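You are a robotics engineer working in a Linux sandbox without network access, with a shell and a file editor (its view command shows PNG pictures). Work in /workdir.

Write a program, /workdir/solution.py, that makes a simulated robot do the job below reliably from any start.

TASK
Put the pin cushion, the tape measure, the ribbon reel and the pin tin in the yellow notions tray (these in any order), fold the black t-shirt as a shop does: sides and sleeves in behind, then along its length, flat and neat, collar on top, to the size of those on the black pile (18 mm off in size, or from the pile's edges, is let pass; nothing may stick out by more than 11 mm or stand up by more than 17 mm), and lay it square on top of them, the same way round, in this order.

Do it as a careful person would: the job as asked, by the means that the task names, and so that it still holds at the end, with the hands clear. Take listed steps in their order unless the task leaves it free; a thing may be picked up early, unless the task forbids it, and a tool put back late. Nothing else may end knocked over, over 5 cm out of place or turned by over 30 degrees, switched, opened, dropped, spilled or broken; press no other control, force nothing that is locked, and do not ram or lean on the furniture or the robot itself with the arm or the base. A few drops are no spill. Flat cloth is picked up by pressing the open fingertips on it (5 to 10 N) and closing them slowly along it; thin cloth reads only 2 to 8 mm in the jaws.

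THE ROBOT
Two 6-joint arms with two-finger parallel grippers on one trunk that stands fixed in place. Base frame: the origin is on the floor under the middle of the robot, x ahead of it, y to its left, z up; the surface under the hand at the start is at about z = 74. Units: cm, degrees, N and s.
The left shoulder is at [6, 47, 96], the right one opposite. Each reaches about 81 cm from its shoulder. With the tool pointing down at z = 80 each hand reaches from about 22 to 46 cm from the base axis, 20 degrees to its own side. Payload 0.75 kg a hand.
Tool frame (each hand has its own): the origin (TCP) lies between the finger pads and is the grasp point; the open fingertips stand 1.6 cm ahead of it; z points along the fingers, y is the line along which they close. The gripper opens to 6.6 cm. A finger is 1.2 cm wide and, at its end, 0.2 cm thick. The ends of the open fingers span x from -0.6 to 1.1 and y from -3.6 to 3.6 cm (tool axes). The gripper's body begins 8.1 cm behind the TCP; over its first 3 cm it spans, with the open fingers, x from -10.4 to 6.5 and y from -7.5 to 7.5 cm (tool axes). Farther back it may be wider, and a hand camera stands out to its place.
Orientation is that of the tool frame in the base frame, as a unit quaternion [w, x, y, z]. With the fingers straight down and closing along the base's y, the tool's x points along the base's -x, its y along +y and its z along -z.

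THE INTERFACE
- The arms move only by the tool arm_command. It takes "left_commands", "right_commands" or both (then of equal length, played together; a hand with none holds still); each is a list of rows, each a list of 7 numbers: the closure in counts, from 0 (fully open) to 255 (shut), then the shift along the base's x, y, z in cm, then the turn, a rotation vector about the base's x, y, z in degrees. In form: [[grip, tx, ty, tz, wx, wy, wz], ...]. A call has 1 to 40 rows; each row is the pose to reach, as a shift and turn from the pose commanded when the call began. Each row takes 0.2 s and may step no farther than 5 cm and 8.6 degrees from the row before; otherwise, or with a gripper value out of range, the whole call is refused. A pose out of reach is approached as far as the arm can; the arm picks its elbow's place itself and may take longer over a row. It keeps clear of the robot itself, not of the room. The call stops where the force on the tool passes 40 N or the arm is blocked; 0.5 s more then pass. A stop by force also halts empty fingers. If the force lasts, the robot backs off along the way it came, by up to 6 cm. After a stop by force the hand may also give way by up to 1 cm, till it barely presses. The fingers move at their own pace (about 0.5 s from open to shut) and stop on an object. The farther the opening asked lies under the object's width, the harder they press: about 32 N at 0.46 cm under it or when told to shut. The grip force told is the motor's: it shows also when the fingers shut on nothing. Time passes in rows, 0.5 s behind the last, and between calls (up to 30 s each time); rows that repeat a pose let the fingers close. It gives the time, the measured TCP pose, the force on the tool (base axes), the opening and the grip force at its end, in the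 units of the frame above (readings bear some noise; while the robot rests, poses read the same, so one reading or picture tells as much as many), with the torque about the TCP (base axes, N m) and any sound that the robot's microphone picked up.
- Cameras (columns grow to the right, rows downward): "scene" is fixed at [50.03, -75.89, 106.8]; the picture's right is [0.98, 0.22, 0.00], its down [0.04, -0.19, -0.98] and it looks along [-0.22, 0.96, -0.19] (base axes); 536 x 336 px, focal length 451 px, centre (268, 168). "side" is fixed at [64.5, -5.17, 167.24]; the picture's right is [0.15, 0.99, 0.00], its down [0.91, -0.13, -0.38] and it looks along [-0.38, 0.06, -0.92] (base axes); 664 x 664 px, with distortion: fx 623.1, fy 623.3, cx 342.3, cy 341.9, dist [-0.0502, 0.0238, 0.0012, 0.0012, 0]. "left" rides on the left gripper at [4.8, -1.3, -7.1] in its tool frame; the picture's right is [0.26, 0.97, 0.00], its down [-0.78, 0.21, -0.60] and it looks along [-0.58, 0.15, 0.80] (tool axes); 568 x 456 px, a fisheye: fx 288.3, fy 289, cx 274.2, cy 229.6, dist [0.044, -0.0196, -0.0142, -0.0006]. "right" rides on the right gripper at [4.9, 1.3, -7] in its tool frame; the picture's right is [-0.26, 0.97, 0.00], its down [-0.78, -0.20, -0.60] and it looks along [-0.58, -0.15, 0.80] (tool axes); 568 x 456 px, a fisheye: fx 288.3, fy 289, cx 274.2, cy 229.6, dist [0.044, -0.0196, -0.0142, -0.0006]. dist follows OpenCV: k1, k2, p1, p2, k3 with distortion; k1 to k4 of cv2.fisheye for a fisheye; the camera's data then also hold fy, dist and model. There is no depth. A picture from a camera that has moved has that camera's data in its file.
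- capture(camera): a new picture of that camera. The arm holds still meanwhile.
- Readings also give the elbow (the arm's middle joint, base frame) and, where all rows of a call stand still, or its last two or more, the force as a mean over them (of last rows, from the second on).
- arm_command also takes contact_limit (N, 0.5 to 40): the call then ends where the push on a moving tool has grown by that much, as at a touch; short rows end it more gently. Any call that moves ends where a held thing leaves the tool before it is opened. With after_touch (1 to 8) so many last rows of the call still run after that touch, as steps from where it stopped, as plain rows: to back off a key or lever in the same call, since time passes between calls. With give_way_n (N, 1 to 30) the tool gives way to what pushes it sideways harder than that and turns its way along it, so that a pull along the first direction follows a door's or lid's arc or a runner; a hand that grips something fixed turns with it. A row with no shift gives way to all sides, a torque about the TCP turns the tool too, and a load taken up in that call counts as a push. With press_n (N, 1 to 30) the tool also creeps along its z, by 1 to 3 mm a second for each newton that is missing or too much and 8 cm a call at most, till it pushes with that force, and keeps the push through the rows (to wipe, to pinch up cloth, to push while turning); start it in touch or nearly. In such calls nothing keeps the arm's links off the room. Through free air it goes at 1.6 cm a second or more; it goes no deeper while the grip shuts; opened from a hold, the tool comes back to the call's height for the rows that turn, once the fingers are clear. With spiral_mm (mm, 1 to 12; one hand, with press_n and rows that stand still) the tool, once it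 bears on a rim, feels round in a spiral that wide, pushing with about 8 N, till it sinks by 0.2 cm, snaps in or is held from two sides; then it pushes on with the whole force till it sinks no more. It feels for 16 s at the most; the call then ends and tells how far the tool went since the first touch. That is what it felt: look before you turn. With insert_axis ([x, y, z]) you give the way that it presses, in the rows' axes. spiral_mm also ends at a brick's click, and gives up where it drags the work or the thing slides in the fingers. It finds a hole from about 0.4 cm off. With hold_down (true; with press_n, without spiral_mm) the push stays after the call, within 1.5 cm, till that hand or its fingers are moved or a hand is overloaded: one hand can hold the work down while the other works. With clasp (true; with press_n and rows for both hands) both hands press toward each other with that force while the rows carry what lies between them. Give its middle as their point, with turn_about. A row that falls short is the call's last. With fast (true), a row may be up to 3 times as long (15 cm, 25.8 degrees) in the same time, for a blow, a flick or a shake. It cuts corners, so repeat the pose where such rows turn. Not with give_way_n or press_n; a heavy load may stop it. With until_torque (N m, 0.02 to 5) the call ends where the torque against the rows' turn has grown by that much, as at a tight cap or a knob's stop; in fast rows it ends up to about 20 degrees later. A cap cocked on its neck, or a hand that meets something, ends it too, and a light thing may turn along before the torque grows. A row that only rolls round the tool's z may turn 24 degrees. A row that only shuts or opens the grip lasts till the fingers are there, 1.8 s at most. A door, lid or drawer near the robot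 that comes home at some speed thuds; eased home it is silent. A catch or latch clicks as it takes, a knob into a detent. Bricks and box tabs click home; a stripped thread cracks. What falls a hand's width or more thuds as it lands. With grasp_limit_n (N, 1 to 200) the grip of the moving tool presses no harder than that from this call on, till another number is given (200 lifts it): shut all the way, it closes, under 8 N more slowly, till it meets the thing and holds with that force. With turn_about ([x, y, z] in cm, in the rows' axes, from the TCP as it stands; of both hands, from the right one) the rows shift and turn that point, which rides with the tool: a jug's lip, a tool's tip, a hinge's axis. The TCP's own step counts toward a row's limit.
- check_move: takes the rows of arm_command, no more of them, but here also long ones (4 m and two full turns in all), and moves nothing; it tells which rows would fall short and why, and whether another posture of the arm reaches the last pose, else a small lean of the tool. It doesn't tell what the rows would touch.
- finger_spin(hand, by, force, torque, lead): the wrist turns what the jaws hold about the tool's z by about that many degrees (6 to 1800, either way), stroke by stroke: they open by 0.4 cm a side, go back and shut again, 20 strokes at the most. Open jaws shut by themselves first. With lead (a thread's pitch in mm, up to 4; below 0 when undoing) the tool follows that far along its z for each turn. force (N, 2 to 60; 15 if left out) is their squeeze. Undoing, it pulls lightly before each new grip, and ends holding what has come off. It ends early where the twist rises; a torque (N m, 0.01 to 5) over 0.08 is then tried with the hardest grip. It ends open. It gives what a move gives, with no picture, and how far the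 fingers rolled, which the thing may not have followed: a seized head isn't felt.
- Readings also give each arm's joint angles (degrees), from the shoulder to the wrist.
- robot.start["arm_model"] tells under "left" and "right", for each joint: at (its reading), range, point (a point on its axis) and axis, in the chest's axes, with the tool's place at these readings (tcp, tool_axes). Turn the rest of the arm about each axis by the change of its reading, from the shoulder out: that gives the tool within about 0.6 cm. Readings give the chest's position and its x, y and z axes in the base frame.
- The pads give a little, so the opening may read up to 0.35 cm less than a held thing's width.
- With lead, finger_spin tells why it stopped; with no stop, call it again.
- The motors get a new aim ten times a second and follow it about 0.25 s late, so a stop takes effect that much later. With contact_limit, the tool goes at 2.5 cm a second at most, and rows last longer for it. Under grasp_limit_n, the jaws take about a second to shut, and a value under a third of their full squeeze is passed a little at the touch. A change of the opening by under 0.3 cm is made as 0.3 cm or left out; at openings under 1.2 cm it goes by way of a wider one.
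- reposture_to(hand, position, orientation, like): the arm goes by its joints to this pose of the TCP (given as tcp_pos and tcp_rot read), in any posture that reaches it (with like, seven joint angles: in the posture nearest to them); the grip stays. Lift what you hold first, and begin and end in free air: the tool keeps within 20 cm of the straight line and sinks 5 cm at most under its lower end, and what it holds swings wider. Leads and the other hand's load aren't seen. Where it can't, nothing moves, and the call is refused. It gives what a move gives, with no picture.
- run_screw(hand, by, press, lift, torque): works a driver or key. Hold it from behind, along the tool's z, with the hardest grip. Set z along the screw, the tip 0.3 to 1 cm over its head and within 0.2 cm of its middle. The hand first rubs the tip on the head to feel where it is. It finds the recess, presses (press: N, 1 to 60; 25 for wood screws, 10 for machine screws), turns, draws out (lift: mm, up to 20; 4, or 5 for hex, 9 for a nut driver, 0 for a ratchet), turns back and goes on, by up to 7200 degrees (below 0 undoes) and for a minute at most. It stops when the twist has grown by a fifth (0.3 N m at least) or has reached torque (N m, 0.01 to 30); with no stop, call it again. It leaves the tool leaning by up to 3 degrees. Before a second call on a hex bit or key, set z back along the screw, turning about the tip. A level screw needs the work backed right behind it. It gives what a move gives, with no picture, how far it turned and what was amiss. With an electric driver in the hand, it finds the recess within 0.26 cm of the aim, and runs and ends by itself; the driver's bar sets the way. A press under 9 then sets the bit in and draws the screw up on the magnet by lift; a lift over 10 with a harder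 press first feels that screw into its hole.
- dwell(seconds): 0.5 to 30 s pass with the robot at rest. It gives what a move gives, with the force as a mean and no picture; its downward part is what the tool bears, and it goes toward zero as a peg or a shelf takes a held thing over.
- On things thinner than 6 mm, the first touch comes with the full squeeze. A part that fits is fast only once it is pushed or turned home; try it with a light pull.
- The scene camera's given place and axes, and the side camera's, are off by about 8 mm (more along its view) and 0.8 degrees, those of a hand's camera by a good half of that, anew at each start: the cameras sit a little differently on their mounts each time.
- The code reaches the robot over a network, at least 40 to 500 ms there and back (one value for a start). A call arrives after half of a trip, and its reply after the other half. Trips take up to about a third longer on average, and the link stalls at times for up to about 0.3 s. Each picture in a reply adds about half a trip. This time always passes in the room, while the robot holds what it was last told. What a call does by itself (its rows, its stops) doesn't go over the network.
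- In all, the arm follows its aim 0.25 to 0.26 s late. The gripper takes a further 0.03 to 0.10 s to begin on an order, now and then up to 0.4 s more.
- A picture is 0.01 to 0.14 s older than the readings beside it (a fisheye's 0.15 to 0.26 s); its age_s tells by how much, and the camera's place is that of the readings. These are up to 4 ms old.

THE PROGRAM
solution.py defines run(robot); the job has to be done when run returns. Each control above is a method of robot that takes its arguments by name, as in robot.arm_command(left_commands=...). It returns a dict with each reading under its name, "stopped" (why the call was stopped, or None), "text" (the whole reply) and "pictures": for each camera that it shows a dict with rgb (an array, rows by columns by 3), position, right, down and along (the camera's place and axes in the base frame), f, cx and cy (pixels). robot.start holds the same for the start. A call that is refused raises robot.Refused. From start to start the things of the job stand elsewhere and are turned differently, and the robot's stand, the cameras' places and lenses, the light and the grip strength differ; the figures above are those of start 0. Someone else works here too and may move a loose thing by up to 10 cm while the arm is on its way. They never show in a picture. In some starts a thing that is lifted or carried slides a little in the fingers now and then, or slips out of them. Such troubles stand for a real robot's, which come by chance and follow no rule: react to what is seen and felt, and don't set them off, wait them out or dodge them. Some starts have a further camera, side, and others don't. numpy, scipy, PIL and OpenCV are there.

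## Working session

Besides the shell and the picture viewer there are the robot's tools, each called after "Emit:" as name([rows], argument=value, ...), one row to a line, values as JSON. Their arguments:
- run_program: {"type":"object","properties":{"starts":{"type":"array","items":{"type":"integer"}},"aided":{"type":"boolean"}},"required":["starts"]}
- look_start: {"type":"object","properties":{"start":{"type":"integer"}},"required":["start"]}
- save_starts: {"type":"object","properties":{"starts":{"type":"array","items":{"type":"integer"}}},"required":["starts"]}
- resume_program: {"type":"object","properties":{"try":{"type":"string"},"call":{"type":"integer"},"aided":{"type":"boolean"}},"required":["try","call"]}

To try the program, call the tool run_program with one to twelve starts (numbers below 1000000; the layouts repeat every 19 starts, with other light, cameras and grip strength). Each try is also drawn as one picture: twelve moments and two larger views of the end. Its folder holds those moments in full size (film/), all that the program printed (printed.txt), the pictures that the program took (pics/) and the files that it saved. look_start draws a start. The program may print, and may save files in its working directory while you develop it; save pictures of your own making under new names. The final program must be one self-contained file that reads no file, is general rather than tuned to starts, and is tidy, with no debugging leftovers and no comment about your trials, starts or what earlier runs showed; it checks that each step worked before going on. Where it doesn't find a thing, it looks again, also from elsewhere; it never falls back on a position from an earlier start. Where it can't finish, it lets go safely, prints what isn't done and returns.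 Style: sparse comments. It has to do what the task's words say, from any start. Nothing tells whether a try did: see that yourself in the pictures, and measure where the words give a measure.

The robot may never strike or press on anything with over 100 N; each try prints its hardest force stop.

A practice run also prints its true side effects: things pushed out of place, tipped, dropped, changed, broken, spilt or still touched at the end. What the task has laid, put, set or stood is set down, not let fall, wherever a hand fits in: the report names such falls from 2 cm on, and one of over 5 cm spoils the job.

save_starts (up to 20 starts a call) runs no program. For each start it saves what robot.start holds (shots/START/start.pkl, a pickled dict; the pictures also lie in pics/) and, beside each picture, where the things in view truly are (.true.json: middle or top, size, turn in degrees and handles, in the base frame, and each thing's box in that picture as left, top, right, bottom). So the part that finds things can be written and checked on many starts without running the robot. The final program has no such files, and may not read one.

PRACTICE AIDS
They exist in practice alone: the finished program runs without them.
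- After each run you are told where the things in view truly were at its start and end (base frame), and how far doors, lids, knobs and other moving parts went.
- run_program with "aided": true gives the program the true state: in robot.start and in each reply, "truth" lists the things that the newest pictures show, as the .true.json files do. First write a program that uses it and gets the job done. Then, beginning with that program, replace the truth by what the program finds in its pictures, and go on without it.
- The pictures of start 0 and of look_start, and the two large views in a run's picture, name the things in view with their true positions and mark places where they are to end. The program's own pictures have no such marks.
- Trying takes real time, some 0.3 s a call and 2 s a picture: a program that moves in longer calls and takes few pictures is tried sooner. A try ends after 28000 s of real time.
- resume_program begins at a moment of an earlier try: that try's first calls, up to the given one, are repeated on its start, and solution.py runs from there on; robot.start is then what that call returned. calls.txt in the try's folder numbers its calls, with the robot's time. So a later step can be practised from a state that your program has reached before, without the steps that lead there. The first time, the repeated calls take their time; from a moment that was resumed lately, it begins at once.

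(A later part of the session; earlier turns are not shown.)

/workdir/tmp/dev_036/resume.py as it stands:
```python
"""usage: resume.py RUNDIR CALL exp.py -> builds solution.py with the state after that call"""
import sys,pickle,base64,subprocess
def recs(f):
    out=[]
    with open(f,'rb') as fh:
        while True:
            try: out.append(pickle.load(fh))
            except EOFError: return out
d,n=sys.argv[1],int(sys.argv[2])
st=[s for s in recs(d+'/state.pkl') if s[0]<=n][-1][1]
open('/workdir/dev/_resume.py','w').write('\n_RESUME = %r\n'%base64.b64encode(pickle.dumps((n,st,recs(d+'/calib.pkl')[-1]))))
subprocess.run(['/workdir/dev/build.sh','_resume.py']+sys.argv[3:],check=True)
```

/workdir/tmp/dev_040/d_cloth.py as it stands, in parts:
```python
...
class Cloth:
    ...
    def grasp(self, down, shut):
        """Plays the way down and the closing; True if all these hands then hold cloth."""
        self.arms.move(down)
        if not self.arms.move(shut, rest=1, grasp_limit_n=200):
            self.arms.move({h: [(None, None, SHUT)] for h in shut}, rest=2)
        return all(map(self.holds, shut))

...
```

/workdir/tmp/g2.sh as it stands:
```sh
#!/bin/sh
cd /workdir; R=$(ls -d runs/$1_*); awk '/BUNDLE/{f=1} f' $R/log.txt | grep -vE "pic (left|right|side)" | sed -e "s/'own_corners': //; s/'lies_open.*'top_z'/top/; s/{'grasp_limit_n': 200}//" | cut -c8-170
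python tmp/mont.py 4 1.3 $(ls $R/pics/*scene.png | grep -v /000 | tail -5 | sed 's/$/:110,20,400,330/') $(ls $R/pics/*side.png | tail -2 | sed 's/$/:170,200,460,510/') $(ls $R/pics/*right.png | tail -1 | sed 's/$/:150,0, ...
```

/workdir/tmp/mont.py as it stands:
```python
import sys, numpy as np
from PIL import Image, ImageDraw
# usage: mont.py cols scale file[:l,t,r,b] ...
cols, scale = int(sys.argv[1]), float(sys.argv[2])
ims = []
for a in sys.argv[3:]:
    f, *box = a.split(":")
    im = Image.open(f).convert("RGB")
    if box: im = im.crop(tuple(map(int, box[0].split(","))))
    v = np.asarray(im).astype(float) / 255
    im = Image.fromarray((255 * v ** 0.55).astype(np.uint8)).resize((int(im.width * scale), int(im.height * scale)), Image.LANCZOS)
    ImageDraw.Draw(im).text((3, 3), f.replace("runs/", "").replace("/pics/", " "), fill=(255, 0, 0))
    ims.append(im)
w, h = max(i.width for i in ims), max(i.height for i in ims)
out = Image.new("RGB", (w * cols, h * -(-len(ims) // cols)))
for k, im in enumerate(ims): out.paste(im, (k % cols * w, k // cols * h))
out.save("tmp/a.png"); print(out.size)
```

```bash
cd /workdir; tmp/g2.sh 045 | grep -vE "tilt (35|45|0|1) "
```

```text
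BUNDLE [66.35, 0.13] -1.77 24.93 21.02 11.2
TAKE -9 [[-7.67, 7.19], [-7.67, -6.33]] [0.44, 0.64]
TOP [38.5, -5.46, -4.37] [-2.4, 0.64, -4.1]
#243 t=458.3 l 8 to [55.4, 7.7, 86.0] tilt 73 err [0.0, -0.2, 0.0] F [4, -1, -1] w 0.41   
#243 t=458.3 r 8 to [55.0, -5.9, 86.0] tilt 73 err [0.2, 0.4, -0.1] F [5, 3, -3] w 0.62   
#244 t=459.4 l 3 to [55.4, 8.4, 86.0] tilt 73 err [0.0, -0.2, -0.0] F [7, -2, -3] w 0.41   
#244 t=459.4 r 3 to [55.0, -6.6, 86.0] tilt 73 err [0.2, 0.3, -0.1] F [6, 3, -3] w 0.62   
TAUT 7.5 7.25
#245 t=460.6 l 3 to [55.5, 9.1, 86.0] tilt 73 err [0.1, -0.2, -0.1] F [6, -1, -2] w 0.41   
#245 t=460.6 r 3 to [55.0, -7.3, 86.0] tilt 73 err [0.2, 0.4, -0.1] F [5, 4, -3] w 0.62   
TAUT 8.2 7.89
#246 t=461.8 l 3 to [55.5, 9.8, 86.0] tilt 73 err [0.0, -0.2, -0.1] F [5, -2, -3] w 0.41   
#246 t=461.8 r 3 to [54.9, -8.0, 86.0] tilt 73 err [0.2, 0.4, -0.1] F [6, 2, -2] w 0.62   
TAUT 8.9 8.63
#247 t=463.0 l 3 to [55.5, 10.5, 86.0] tilt 73 err [0.0, -0.4, 0.1] F [5, -3, -3] w 0.41   
#247 t=463.0 r 3 to [54.9, -8.7, 86.0] tilt 73 err [0.1, 0.5, -0.0] F [6, 3, -1] w 0.62   
TAUT 9.6 9.15
#248 t=464.2 l 3 to [55.5, 11.2, 86.0] tilt 73 err [-0.4, -0.7, 0.0] F [5, -4, -3] w 0.41   
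#248 t=464.2 r 3 to [54.9, -9.4, 86.0] tilt 73 err [-0.2, 0.8, 0.0] F [5, 4, -3] w 0.62   
TAUT 10.3 9.52
#249 t=466.7 l 9 to [54.0, 10.6, 103.3] tilt 90 err [0.1, -0.3, 0.1] F [4, -2, -1] w 0.39   
#249 t=466.7 r 9 to [53.4, -8.7, 103.3] tilt 90 err [0.2, 0.4, 0.2] F [5, 2, -2] w 0.62   
#250 pic scene {[[51.1, 7.0, 107.2], [49.5, -5.4, 106.1], [53.3, 3.2, 94.8], [54.2, -3.3, 94.8]], 'neck': [48.9, 0.1, 105.2], top: 108.2}
#251 t=470.0 l 13 to [28.3, 5.0, 103.3] tilt 87 err [0.2, -0.1, 0.4] F [3, -3, -1] w 0.39   
#251 t=470.0 r 13 to [26.8, -14.2, 103.3] tilt 87 err [0.2, 0.3, 0.5] F [2, 2, -2] w 0.62   
#252 pic scene {[[25.7, 1.9, 107.6], [23.3, -10.5, 106.8], [26.8, -1.9, 95.2], [27.2, -8.3, 94.8]], 'neck': [23.1, -4.9, 105.9], top: 108.6}
#253 t=471.6 l 4 to [30.8, 4.8, 97.8] tilt 90 err [-0.1, -0.2, 0.2] F [-2, -1, 1] w 0.39   
#253 t=471.6 r 4 to [29.3, -14.4, 97.8] tilt 90 err [0.1, 0.3, 0.0] F [-2, 0, 1] w 0.62   
#254 pic scene {[[29.5, 1.1, 102.2], [26.8, -10.8, 101.5], [28.4, -2.3, 88.8], [29.5, -7.7, 88.1]], 'neck': [25.8, -5.2, 99.9], top: 102.7}
#255 t=475.2 l 14 to [47.7, 3.5, 81.7] tilt 65 err [-0.4, -0.5, 0.4] F [-3, 1, 2] w 0.37   
#255 t=475.2 r 14 to [46.2, -15.7, 81.7] tilt 65 err [-0.1, 0.5, 0.0] F [-3, 0, 0] w 0.62   
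#256 pic scene {[[50.8, -1.2, 83.5], [49.8, -12.2, 81.2], [37.4, -3.6, 82.4], [38.4, -5.6, 81.7]], 'neck': [48.0, -7.1, 83.0], top: 84.3}
ONPILE [-0.08, -0.06] -0.94 [24.06, 22.2] 0.8 [-1.98, -0.36]
#263 pic scene {[[51.0, -1.6, 82.4], [50.1, -12.1, 81.3], [37.3, -3.6, 82.4], [38.3, -5.6, 81.7]], 'neck': [48.1, -6.8, 81.9], top: 84.4}
(1508, 806)
```

View /workdir/tmp/a.png

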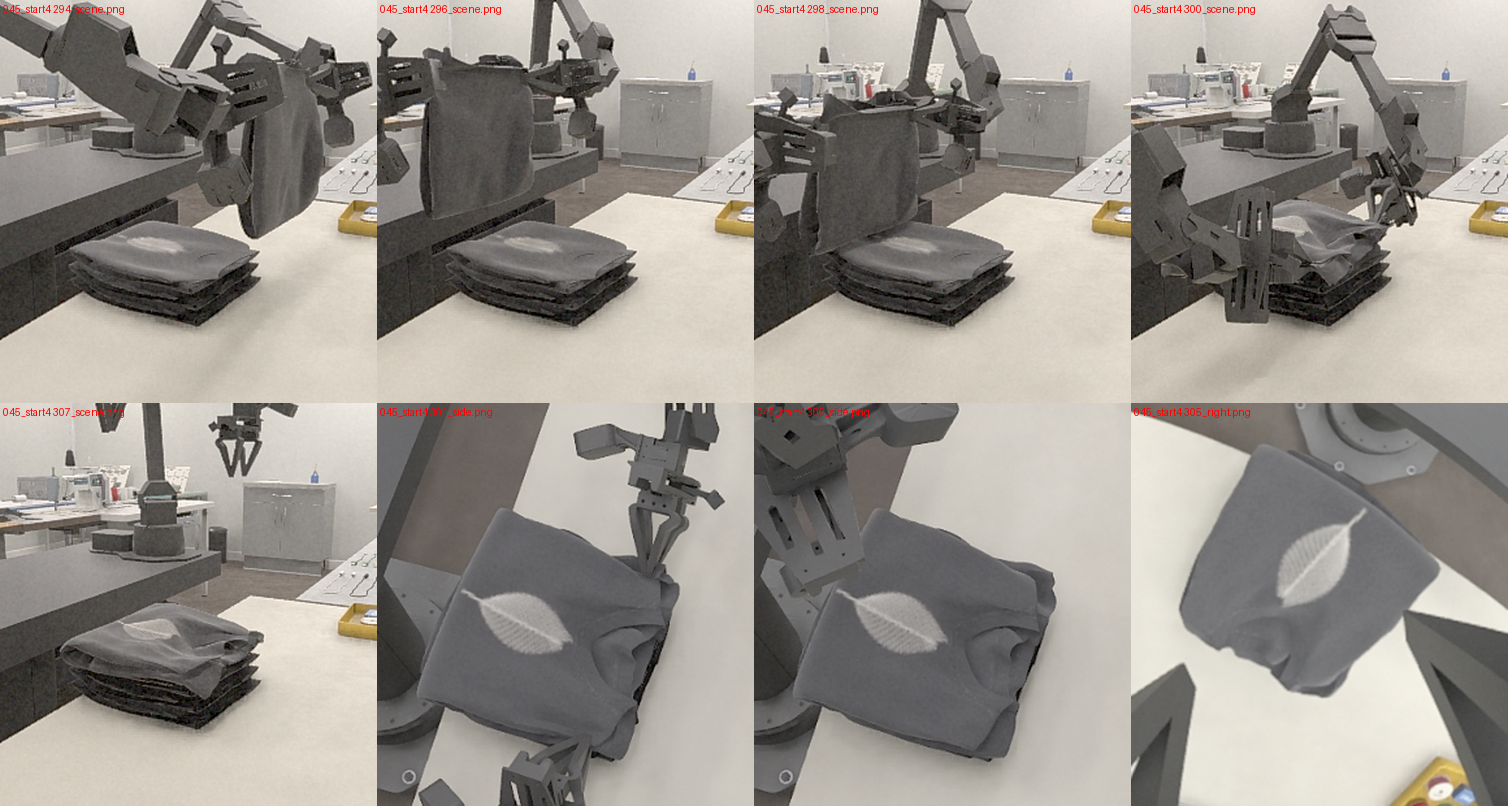

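```bash
cd /workdir
P=runs/045_start4/pics; python - <<'EOF'
import cv2,numpy as np
P='/workdir/runs/045_start4/pics/'
def c(f,l,t,r,b,s): 
    im=cv2.imread(P+f)[t:b,l:r]; im=cv2.resize(im,None,fx=s,fy=s,interpolation=cv2.INTER_CUBIC); return (np.clip((im/255.)*1.7,0,1)**.9*255).astype(np.uint8)
a=c('307_scene.png',150,195,320,290,4.2); b=c('306_side.png',190,270,420,490,2.6); d=c('305_right.png',180,15,390,245,2.5)
H=max(x.shape[0] for x in (a,b,d))
cv2.imwrite('/workdir/tmp/a.png',np.hstack([np.pad(x,((0,H-x.shape[0]),(0,0),(0,0))) for x in (a,b,d)]))
EOF
```

```text
(no output)
```

View /workdir/tmp/a.png

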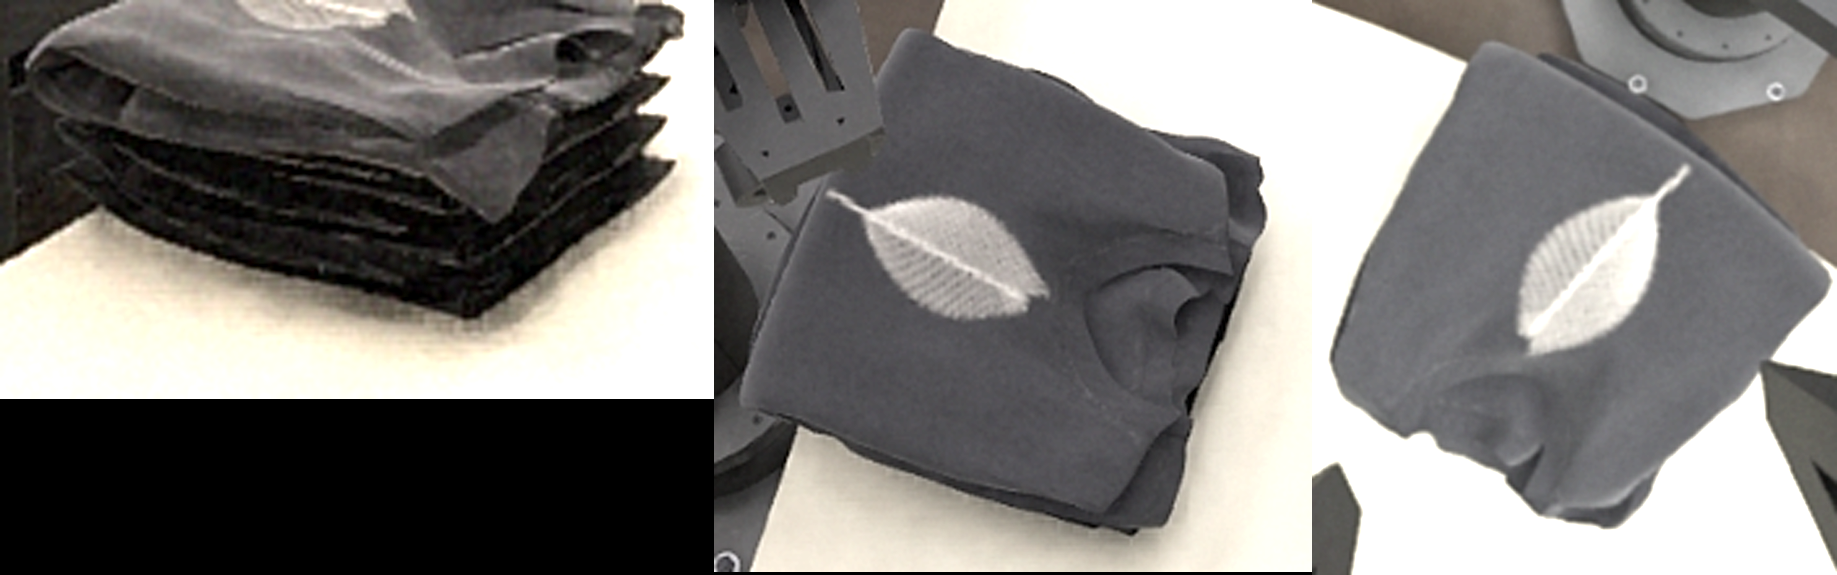

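```bash
cd /workdir; ls dev tmp | head -150; wc -l dev/*.py; cat dev/build.sh; cat dev/resume.py
```

```text
dev:
_resume.py
_var.py
a_motion.py
b_vision.py
base0.py
build.sh
c_notions.py
cal.py
cal2.py
cal3.py
cal4.py
cal5.py
cam.py
d_a_pile.py
d_cloth.py
d_spread.py
dbg.py
e_fold.py
exp1.py
exp10.py
exp11.py
exp12.py
exp13.py
exp14.py
exp15.py
exp16.py
exp17.py
exp18.py
exp19.py
exp2.py
exp20.py
exp21.py
exp22.py
exp23.py
exp24.py
exp25.py
exp26.py
exp27.py
exp28.py
exp3.py
exp4.py
exp5.py
exp6.py
exp7.py
exp8.py
exp9.py
f_main.py
lib10.py
old
old_motion.py
resume.py
tex.py

tmp:
_l
a.png
cov.py
dev_034
dev_036
dev_040
fr.py
fr2.py
g.sh
g2.sh
h.py
k.sh
ld.py
lev.py
lg.sh
m.png
m0.pkl
m12.pkl
m2.png
m3.pkl
m8.pkl
mock.py
mock2.py
mont.py
op.py
pl.py
pm.py
q.py
reach2.py
reach3.py
reach4.py
reach5.py
s.py
t.py
t2.py
tpl.py
v.py
var.sh
z.py
     2 dev/_resume.py
   125 dev/_var.py
   281 dev/a_motion.py
   217 dev/b_vision.py
    58 dev/base0.py
   249 dev/c_notions.py
    65 dev/cal.py
    27 dev/cal2.py
    59 dev/cal3.py
    38 dev/cal4.py
    45 dev/cal5.py
    39 dev/cam.py
   199 dev/d_a_pile.py
   168 dev/d_cloth.py
   189 dev/d_spread.py
   103 dev/dbg.py
   263 dev/e_fold.py
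    49 dev/exp1.py
    82 dev/exp10.py
    26 dev/exp11.py
    45 dev/exp12.py
    34 dev/exp13.py
    40 dev/exp14.py
    30 dev/exp15.py
    21 dev/exp16.py
    20 dev/exp17.py
     9 dev/exp18.py
    29 dev/exp19.py
    23 dev/exp2.py
    22 dev/exp20.py
    42 dev/exp21.py
    19 dev/exp22.py
    16 dev/exp23.py
    23 dev/exp24.py
    12 dev/exp25.py
    16 dev/exp26.py
   111 dev/exp27.py
    33 dev/exp28.py
    19 dev/exp3.py
    25 dev/exp4.py
    19 dev/exp5.py
    28 dev/exp6.py
    60 dev/exp7.py
    21 dev/exp8.py
    38 dev/exp9.py
    32 dev/f_main.py
    51 dev/lib10.py
   178 dev/old_motion.py
    17 dev/resume.py
    28 dev/tex.py
  3345 total
#!/bin/sh
cd /workdir/dev
cat a_motion.py b_vision.py c_notions.py $(ls d_*.py e_*.py f_*.py 2>/dev/null) dbg.py "$@" > ../solution.py
python -m py_compile ../solution.py
"""usage: resume.py exp.py RUN:CALL ... -> builds solution.py with the states after those calls"""
import sys,pickle,base64,subprocess
def recs(f):
    out=[]
    with open(f,'rb') as fh:
        while True:
            try: out.append(pickle.load(fh))
            except EOFError: return out
states=[]
for a in sys.argv[2:]:
    d,n=a.split(':'); d='/workdir/runs/'+d; n=int(n)
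    st=[s for s in recs(d+'/state.pkl') if s[0]<=n][-1][1]
    t=float([l for l in open(d+'/calls.txt') if l.split()[0]==str(n)][0].split()[1])
    states.append((t,a,(n,st,recs(d+'/calib.pkl')[-1])))
    print(a,t)
open('/workdir/dev/_resume.py','w').write('\n_RESUME = %r\n'%base64.b64encode(pickle.dumps(states)))
subprocess.run(['/workdir/dev/build.sh','_resume.py',sys.argv[1]],check=True)
```

```bash
cd /workdir; cat dev/a_motion.py dev/b_vision.py
```

```text
"""Clears the notions into their tray, folds the black t-shirt and lays it on the pile.

Poses are those of the fingertips, in the base frame, in cm and degrees.
"""
from itertools import combinations, product

import cv2
import numpy as np
from scipy import ndimage
from scipy.optimize import least_squares
from scipy.spatial.transform import Rotation as Rot

HANDS = ("left", "right")
SIDE = {"left": 1.0, "right": -1.0}
SHOULDER = {h: np.array([6.0, 47.0 * SIDE[h], 96.0]) for h in HANDS}
UPPER_ARM, FOREARM, HAND, TIP, JAWS = 30.58, 30.0, 20.0, 1.6, 6.6
SOFTNESS = np.array([0, 0.025, 0.009, 0.1, 0.04, 0])
FRICTION = np.array([0.05, 0.8, 0.35, 0.2, 0.2, 0.1])
OPEN, SHUT = 0.0, 255.0
STILL = (None, None, None)
TABLE = 74.0
UP = np.array([0.0, 0.0, 1.0])
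DOWN = Rot.from_matrix(np.diag([-1.0, 1.0, -1.0]))


class Trouble(Exception):
    """A step that could not be done."""


# ---------------------------------------------------------------- geometry

def norm(v):
    return float(np.linalg.norm(v))


def unit(v):
    return np.asarray(v, float) / (norm(v) + 1e-12)


def heading(v):
    return float(np.degrees(np.arctan2(v[1], v[0])))


def along(angle):
    return np.stack([np.cos(np.radians(angle)), np.sin(np.radians(angle))], -1)


def turned(points, angle):
    c, s = along(angle)
    return np.asarray(points, float) @ np.array([[c, s], [-s, c]])


def wrap(angle, period=360.0):
    return (angle + period / 2) % period - period / 2


def at(xy, z):
    return np.array([xy[0], xy[1], z], float)


def other(hand):
    return HANDS[1 - HANDS.index(hand)]


def radial(hand, p):
    return heading(np.asarray(p)[:2] - SHOULDER[hand][:2])


def distance(hand, p):
    return norm(np.asarray(p)[:2] - SHOULDER[hand][:2])


def swing(toward, tilt):
    c, s = along(toward)
    return Rot.from_rotvec(np.radians(tilt) * np.array([s, -c, 0.0]))


def tool(yaw=0.0, tilt=0.0, toward=None):
    """Fingers down and closing across the heading yaw, then swung by tilt toward a heading."""
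    return swing(yaw if toward is None else toward, tilt) * Rot.from_euler("z", yaw, degrees=True) * DOWN


def counts(width):
    return float(np.clip(SHUT * (1 - width / JAWS), OPEN, SHUT))


# ---------------------------------------------------------------- arms

class Posture:
    """The arm's joints for a fingertip pose; spare is the reach left over."""

    def __init__(self, hand, tip, rot):
        x, y, z = rot.as_matrix().T
        shoulder, wrist = SHOULDER[hand], tip - (HAND + TIP) * z
        w = wrist - shoulder
        r, d = np.hypot(w[0], w[1]), norm(w)
        lowest = np.radians(81.0)
        if np.arctan2(r, w[2]) > lowest:
            spare = FOREARM - np.hypot(max(r - UPPER_ARM * np.sin(lowest), 0.0), w[2] - UPPER_ARM * np.cos(lowest))
        else:
            spare = UPPER_ARM + FOREARM - d
        self.spare = min(spare, d - 14.0)
        cos = min((UPPER_ARM ** 2 + d * d - FOREARM ** 2) / (2 * UPPER_ARM * d), 1.0)
        upper = np.arctan2(r, w[2]) - np.arccos(cos)
        out, side = np.array([w[0], w[1], 0.0]) / r, np.array([-w[1], w[0], 0.0]) / r
        elbow = shoulder + UPPER_ARM * (np.sin(upper) * out + np.cos(upper) * UP)
        fore = unit(wrist - elbow)
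        under = fore[2] * out - (fore @ out) * UP
        twist = np.arctan2(z @ side, z @ under)
        hinge = np.cos(twist) * side - np.sin(twist) * under
        roll = np.arctan2(hinge @ x, hinge @ y)
        bend = np.arccos(fore[2]) - upper
        self.angles = np.degrees([np.arctan2(w[1], w[0]), upper, bend, twist, np.arccos(np.clip(fore @ z, -1, 1)), roll])
        self.axes = np.array([UP, side, side, fore, hinge, z])
        self.pivots = np.array([shoulder, shoulder, elbow, wrist, wrist, wrist])
        self.tip, self.rot = tip, rot

    def lack(self, margin=1.2):
        """How far the pose lies outside what the arm does with ease."""
        twist, pitch, roll = self.angles[3:]
        beyond = max(18 - pitch, pitch - 119, 0) + max(abs(twist) - 100, 0) + max(abs(roll) - 165, 0)
        return max(margin - self.spare, 0) + 0.3 * beyond

    def response(self, point):
        """Turn and shift of a point of the hand for one degree of each joint."""
        return np.radians(self.axes.T), np.radians(np.cross(self.axes, point - self.pivots).T)

    def changed(self, by):
        """The fingertip pose after small changes of the joints."""
        turn, shift = self.response(self.tip)
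        return self.tip + shift @ by, Rot.from_rotvec(turn @ by) * self.rot

    def sag(self):
        """How far the soft joints give under the hand's weight."""
        lever = self.tip - self.rot.apply([0, 0, 14.0]) - self.pivots
        return SOFTNESS * (np.cross(lever, -UP) * self.axes).sum(1)


def leaning(hand, tip, rot, margin=1.2):
    """The orientation rot, swung toward or away from the shoulder no more than the reach demands."""
    toward = radial(hand, tip)
    best, least = rot, np.inf
    for tilt in sorted(np.arange(-60.0, 100.0, 1.5), key=abs):
        swung = swing(toward, tilt) * rot
        lack = Posture(hand, tip, swung).lack(margin)
        if lack == 0:
            return swung
        if lack < least:
            best, least = swung, lack
    return best


def between(start, goal, step, turn):
    """Evenly spaced rows from start (left out) to goal, within the given shift and turn."""
    n, turns = 1, {}
    for h, (p, r, _) in goal.items():
        turns[h] = (r * start[h][1].inv()).as_rotvec()
        shift = norm(p - start[h][0]) + TIP * norm(turns[h])
        n = max(n, int(np.ceil(shift / step)), int(np.ceil(np.degrees(norm(turns[h])) / turn)))
    return [{h: (p + s * (goal[h][0] - p), Rot.from_rotvec(s * turns[h]) * r, g + s * (goal[h][2] - g))
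             for h, (p, r, g) in start.items()} for s in np.arange(1, n) / n] + [goal]


class Arms:
    """Moves the fingertips through waypoints, allowing for the joints' offsets, sag and friction."""

    def __init__(self, robot):
        self.robot = robot
        self.reply = robot.start
        self.offsets = {h: np.zeros(6) for h in HANDS}
        self.grip = {h: OPEN for h in HANDS}
        self.aim, self.sent, self.lead, self.unsure = {}, {}, {}, set()
        for h in HANDS:
            self.take_over(h)

    def take_over(self, hand):
        """Goes on from where the hand has got to."""
        posture = Posture(hand, *self.reading(hand))
        self.aim[hand], self.sent[hand] = posture.changed(self.offsets[hand]), posture.changed(-posture.sag())
        self.lead[hand] = np.zeros(6)
        self.unsure.add(hand)

    def pin_down(self, hand):
        """After a move through free air, what the hand misses by tells the pose that was really commanded."""
        tip, rot = Posture(hand, *self.reading(hand)).changed(self.offsets[hand])
        (aim, aim_rot), (sent, sent_rot) = self.aim[hand], self.sent[hand]
        self.sent[hand] = sent + tip - aim, rot * aim_rot.inv() * sent_rot
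        self.unsure.remove(hand)

    def reading(self, hand):
        w, x, y, z = self.reply[hand + "_tcp_rot"]
        rot = Rot.from_quat([x, y, z, w])
        return np.array(self.reply[hand + "_tcp_pos"], float) + rot.apply([0, 0, TIP]), rot

    def tip(self, hand):
        return Posture(hand, *self.reading(hand)).changed(self.offsets[hand])[0]

    def width(self, hand):
        return float(self.reply[hand + "_gripper_width"])

    def force(self, hand):
        return np.array(self.reply[hand + "_force"], float)

    def move(self, paths, step=4.2, turn=7.5, rest=0, lean=True, **options):
        """paths: per hand, waypoints (tip, rot, grip), where None keeps the value before. True if all were reached."""
        rows = [{h: (*self.aim[h], self.grip[h]) for h in paths}]
        for i in range(max(map(len, paths.values()))):
            goal = {}
            for h, path in paths.items():
                point = path[i] if i < len(path) else STILL
                p, r, g = (old if new is None else new for new, old in zip(point, rows[-1][h]))
                p = np.asarray(p, float)
                goal[h] = (p, leaning(h, p, r) if lean and (point[0] is not None or point[1] is not None) else r, g)
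            for row in between(rows[-1], goal, step, turn):
                if lean and row is not goal:
                    row = {h: (p, leaning(h, p, r, 0.6), g) for h, (p, r, g) in row.items()}
                rows += between(rows[-1], row, 4.6, 8.0)
        sent = [{h: (*self.sent[h], self.grip[h]) for h in paths}]
        angles = {h: Posture(h, *self.aim[h]).angles for h in paths}
        for row in rows[1:] + rest * rows[-1:]:
            command = {}
            for h, (p, r, g) in row.items():
                posture = Posture(h, p, r)
                self.lead[h] = np.clip(self.lead[h] + wrap(posture.angles - angles[h]) / 0.3, -1, 1)
                angles[h], self.aim[h] = posture.angles, (p, r)
                command[h] = (*posture.changed(FRICTION * self.lead[h] - posture.sag() - self.offsets[h]), g)
            sent += between(sent[-1], command, 4.95, 8.55)
        done = all(self.play(sent[first:first + 40], options) for first in range(1, len(sent), 40))
        for h in paths:
            if not done:
                self.take_over(h)
            elif h in self.unsure and self.aim[h][0][2] > TABLE + 9 and norm(self.aim[h][0] - rows[0][h][0]) > 4:
                self.pin_down(h)
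        return done

    def play(self, rows, options):
        commands = {}
        for h in rows[0]:
            p0, r0 = self.sent[h]
            tcp0 = p0 - r0.apply([0, 0, TIP])
            commands[h + "_commands"] = [
                np.r_[g, p - r.apply([0, 0, TIP]) - tcp0, (r * r0.inv()).as_rotvec(degrees=True)].tolist()
                for p, r, g in (row[h] for row in rows)]
        self.reply = self.robot.arm_command(**commands, **options)
        done = not self.reply["stopped"] and "out of reach" not in self.reply["text"]
        for h, (p, r, self.grip[h]) in rows[-1].items():
            tip, rot = self.reading(h)
            self.sent[h] = p, r
            done &= norm(tip - p) < 4.5 and (rot * r.inv()).magnitude() < np.radians(11)
        return done

    def go(self, hand, tip=None, rot=None, grip=None, **options):
        return self.move({hand: [(tip, rot, grip)]}, **options)

    def reach(self, hand, tip, rot=None, grip=None, within=0.35):
        """Goes to a place and makes up for what is left of the way."""
        done = self.go(hand, tip, rot, grip, step=3.0)
        miss = tip - self.tip(hand)
        if done and norm(miss) > within:
            done = self.go(hand, tip + np.clip(miss, -1, 1))
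        return done

    def rest(self, hand):
        """Lifts the open hand and brings it to its own side, by the joints if the straight way is barred."""
        tip, rot = np.array([34.0, 32 * SIDE[hand], 104.0]), tool()
        lifted = at(self.aim[hand][0], max(self.aim[hand][0][2], TABLE + 16))
        if not self.move({hand: [(lifted, None, None), (tip, rot, OPEN)]}):
            self.reply = self.robot.reposture_to(
                hand=hand, position=(tip + TIP * UP).tolist(), orientation=np.roll(rot.as_quat(), 1).tolist(),
                like=list(self.robot.start[hand + "_joint angles"]))
            self.take_over(hand)

    def withdraw(self):
        """Sets down whatever the hands hold and takes them clear."""
        for h in HANDS:
            if self.grip[h] == SHUT:
                if self.width(h) > 0.04:
                    self.go(h, at(self.aim[h][0], TABLE + 1), contact_limit=10)
                self.go(h, grip=OPEN)
        for h in sorted(HANDS, key=lambda h: -self.aim[h][0][2]):
            self.rest(h)


# ---------------------------------------------------------------- cameras

class Chart:
    """A grid over a part of the table, indexed [x, y]."""

    def __init__(self, x0, x1, y0, y1, cell):
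        self.origin, self.cell = np.array([x0, y0], float), cell
        self.xy = np.stack(np.meshgrid(np.arange(x0, x1, cell), np.arange(y0, y1, cell), indexing="ij"), -1)
        self.x, self.y = self.xy[..., 0], self.xy[..., 1]

    @classmethod
    def around(cls, p, half, cell):
        return cls(p[0] - half, p[0] + half, p[1] - half, p[1] + half, cell)

    def disc(self, radius):
        n = int(round(radius / self.cell))
        return (np.hypot(*np.mgrid[-n:n + 1, -n:n + 1]) <= n + 0.3).astype(np.uint8)

    def grown(self, mask, by):
        change = cv2.dilate if by > 0 else cv2.erode
        return change(mask.astype(np.uint8), self.disc(abs(by))) > 0

    def area(self, mask):
        return float(mask.sum()) * self.cell ** 2

    def blobs(self, mask, least):
        """The connected parts of a mask with their holes filled, largest first."""
        labels, count = ndimage.label(mask)
        sizes = np.bincount(labels.ravel(), minlength=count + 1)[1:] * self.cell ** 2
        return [ndimage.binary_fill_holes(labels == i + 1) for i in np.argsort(-sizes) if sizes[i] >= least]

    def box(self, mask):
        """Middle, heading of the longer side, length and width of the smallest rectangle round a mask."""
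        middle, (a, b), angle = cv2.minAreaRect(self.xy[mask].astype(np.float32))
        return np.array(middle), wrap(angle + 90 * (b > a), 180), max(a, b) + self.cell, min(a, b) + self.cell

    def sample(self, image, points):
        index = (np.asarray(points, float) - self.origin) / self.cell
        return ndimage.map_coordinates(image.astype(float), np.moveaxis(index, -1, 0), order=1, mode="nearest")


class Picture:
    """A picture from a hand's fisheye camera."""

    def __init__(self, data, hand, tip, rot):
        self.hand, self.rgb = hand, np.ascontiguousarray(data["rgb"])
        self.focal, self.centre = np.array([data["f"], data["fy"]]), np.array([data["cx"], data["cy"]]) - 0.5
        self.lens = np.r_[np.asarray(data["dist"])[::-1], 1.0]
        self.read_place = np.array(data["position"], float)
        self.read_axes = np.array([data["right"], data["down"], data["along"]], float)
        turn, shift = Posture(hand, tip, rot).response(self.read_place)
        mount = rot.as_matrix()
        self.turn, self.shift = np.hstack([turn, np.radians(mount), 0 * mount]), np.hstack([shift, 0 * mount, mount])

    def correct(self, errors):
        """errors: six joint offsets, then the turn and the shift of the camera on its mount."""
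        self.place = self.read_place + self.shift @ errors
        self.axes = Rot.from_rotvec(self.turn @ errors).apply(self.read_axes)

    def prepare(self, errors, clear):
        self.correct(errors)
        self.clear, self.white = clear, np.ones(3, np.float32)
        colour, seen = self.top(Chart(32, 80, -80, 45, 1.5), TABLE)
        colour = colour[seen & (colour.min(-1) > 0.55 * colour.max(-1))]
        if len(colour):
            bright = colour.sum(1)
            self.white = np.median(colour[bright >= 0.7 * np.percentile(bright, 90)], axis=0)
        return self

    def pixels(self, points):
        p = (points - self.place) @ self.axes.T
        r = np.hypot(p[..., 0], p[..., 1]) + 1e-9
        angle = np.arctan2(r, p[..., 2])
        scale = np.where(angle < 1.25, angle * np.polyval(self.lens, angle ** 2), 9.0) / r
        return p[..., :2] * scale[..., None] * self.focal + self.centre

    def rays(self, pixels):
        p = (pixels - self.centre) / self.focal
        angle = r = np.hypot(p[:, 0], p[:, 1]) + 1e-9
        for _ in range(12):
            angle = r / np.polyval(self.lens, angle ** 2)
        return np.c_[p * (np.sin(angle) / r)[:, None], np.cos(angle)]

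    def top(self, chart, z):
        """The view from above of the plane at height z: colours relative to the table's, and what is in sight."""
        uv = self.pixels(np.dstack([chart.xy, np.full(chart.x.shape, z)])).astype(np.float32)
        colour = cv2.remap(self.rgb, uv, None, cv2.INTER_LINEAR).astype(np.float32) / self.white
        return colour, cv2.remap(self.clear, uv, None, cv2.INTER_NEAREST) > 0


def matched_rays(pictures, clear):
    """Pairs of pictures and the rays, in camera axes, of features that both show."""
    sift, features = cv2.SIFT_create(600, contrastThreshold=0.02), []
    for p in pictures:
        points, codes = sift.detectAndCompute(cv2.cvtColor(p.rgb, cv2.COLOR_RGB2GRAY), clear[p.hand])
        if len(points) > 5:
            codes = np.sqrt(codes / codes.sum(1, keepdims=True))
            features.append((pictures.index(p), p.rays(np.array([k.pt for k in points])), codes))
    pairs, rays = [], []
    for (i, rays_i, codes_i), (j, rays_j, codes_j) in combinations(features, 2):
        if norm(pictures[i].read_place - pictures[j].read_place) > 4:
            gap = np.sqrt(np.maximum(2 - 2 * codes_i @ codes_j.T, 0))
            best = gap.argmin(1)
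            first, second = np.partition(gap, 1, axis=1)[:, :2].T
            for k in np.flatnonzero((first < 0.75 * second) & (gap.argmin(0)[best] == np.arange(len(best)))):
                pairs.append((i, j))
                rays.append((rays_i[k], rays_j[best[k]]))
    return np.array(pairs, int).reshape(-1, 2), np.array(rays).reshape(-1, 2, 3)


def fit_errors(pictures, clear):
    """The errors of joints and camera mounts that make matched rays meet, and how many then do."""
    pairs, rays = matched_rays(pictures, clear)
    spread = np.tile([0.5, 0.4, 0.6, 2, 2, 2, 0.4, 0.4, 0.4, 0.3, 0.3, 0.3], 2)

    def misses(errors):
        for p in pictures:
            p.correct(errors.reshape(2, 12)[HANDS.index(p.hand)])
        places, axes = np.array([p.place for p in pictures]), np.array([p.axes for p in pictures])
        a, b = np.einsum("nki,nkij->knj", rays, axes[pairs])
        base = places[pairs[:, 0]] - places[pairs[:, 1]]
        na, nb = np.cross(base, a), np.cross(base, b)
        return pictures[0].focal[0] * (na * b).sum(1) / np.sqrt((na * na + nb * nb).sum(1))

    def cost(errors, scale):
        miss = misses(errors) / scale
        return np.r_[0.7 * np.sign(miss) * np.sqrt(np.log1p(miss ** 2)), errors / spread]

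    errors = np.zeros(24)
    for scale in (8, 4, 2, 1, 0.6):
        errors = least_squares(cost, errors, args=(scale,), max_nfev=6).x
    return dict(zip(HANDS, errors.reshape(2, 12))), int((np.abs(misses(errors)) < 1).sum())


class Eyes:
    """Takes pictures with the hands' cameras, which it first calibrates together with the arms."""

    TOUR = [((38, 52, 104), 10, -5, 10), ((46, 40, 96), -50, 15, 20), ((40, 30, 108), 20, -15, 20),
            ((45, 22, 100), 60, -10, 60), ((30, 18, 94), -20, 25, -20), ((40, 20, 93), -100, 0, 0),
            ((44, 18, 97), -60, -12, -60), ((33, 14, 112), -15, 0, 0)]

    def __init__(self, arms):
        self.arms = arms

    def shot(self, hand):
        return Picture(self.arms.robot.capture(camera=hand)["pictures"][hand], hand, *self.arms.reading(hand))

    def calibrate(self):
        pictures = []
        for lift in (0, 5):
            for (x, y, z), yaw, tilt, toward in self.TOUR:
                self.arms.move({h: [((x, s * y, z + lift), tool(s * yaw, tilt, s * toward), OPEN)]
                                for h, s in SIDE.items()}, rest=3)
                pictures += [self.shot(h) for h in HANDS]
            self.clear = {h: self.past_fingers([p.rgb for p in pictures if p.hand == h]) for h in HANDS}
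            self.errors, matches = fit_errors(pictures, self.clear)
            if matches > 250:
                break
        self.arms.offsets = {h: self.errors[h][:6] for h in HANDS}
        return [p.prepare(self.errors[p.hand], self.clear[p.hand]) for p in pictures]

    @staticmethod
    def past_fingers(images):
        """The pixels that the open fingers and the lens's rim leave free: those are dark in all pictures."""
        grey = [cv2.GaussianBlur(image.max(2), (0, 0), 1.2) for image in images]
        brightest = np.max([g / np.percentile(g, 90) for g in grey], axis=0)
        blind = cv2.dilate((brightest < 0.55).astype(np.uint8), np.ones((9, 9)))
        blind[[0, 1, -2, -1], :] = blind[:, [0, 1, -2, -1]] = 1
        return 1 - blind

    def picture(self, hand):
        return self.shot(hand).prepare(self.errors[hand], self.clear[hand])

    def look(self, poses):
        """Brings the open hands to poses {hand: (tip, rot)} and takes a picture with each."""
        self.arms.move({h: [(p, r, OPEN)] for h, (p, r) in poses.items()}, rest=2)
        return [self.picture(h) for h in poses]

    def look_at(self, hand, xy, height, yaw):
        """A picture from a camera about that high over the table, with xy between the fingers."""
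        return self.look({hand: (at(xy - 0.1 * height * along(yaw), TABLE + height - 9), tool(yaw))})[0]


def shade(colour):
    return colour.mean(-1)


def pale(colour):
    return (shade(colour) > 0.6) & (colour.min(-1) > 0.75 * colour.max(-1))


def dark(colour):
    return (shade(colour) < 0.56) & (colour.max(-1) - colour.min(-1) < 0.17)


def votes(pictures, chart, z, test):
    """For each cell, the share of the pictures that see it in which it passes the test, and their number."""
    views = [p.top(chart, z) for p in pictures]
    count = np.sum([seen for _, seen in views], axis=0)
    return np.sum([test(colour) & seen for colour, seen in views], axis=0) / np.maximum(count, 1), count


def table_edges(pictures):
    """x of the table's near edge and y of its left end."""
    chart = Chart(14, 80, -45, 56, 0.25)
    share, count = votes(pictures, chart, TABLE, lambda colour: ~dark(colour))
    top, seen = (share > 0.6) & (count > 0), count > 0
    middle = np.abs(chart.y[0]) < 40
    rows = top[:, middle].sum(1) / np.maximum(seen[:, middle].sum(1), 1)
    off = np.flatnonzero((rows < 0.3) & (chart.x[:, 0] < 42))
    near = chart.x[off[-1] + 1, 0] if len(off) else chart.x[0, 0]
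    deep = chart.x[:, 0] > near + 4
    columns = top[deep].sum(0) / np.maximum(seen[deep].sum(0), 1)
    off = np.flatnonzero((columns < 0.4) & (chart.y[0] > 30))
    return near, chart.y[0, off[0] if len(off) else -1]
```

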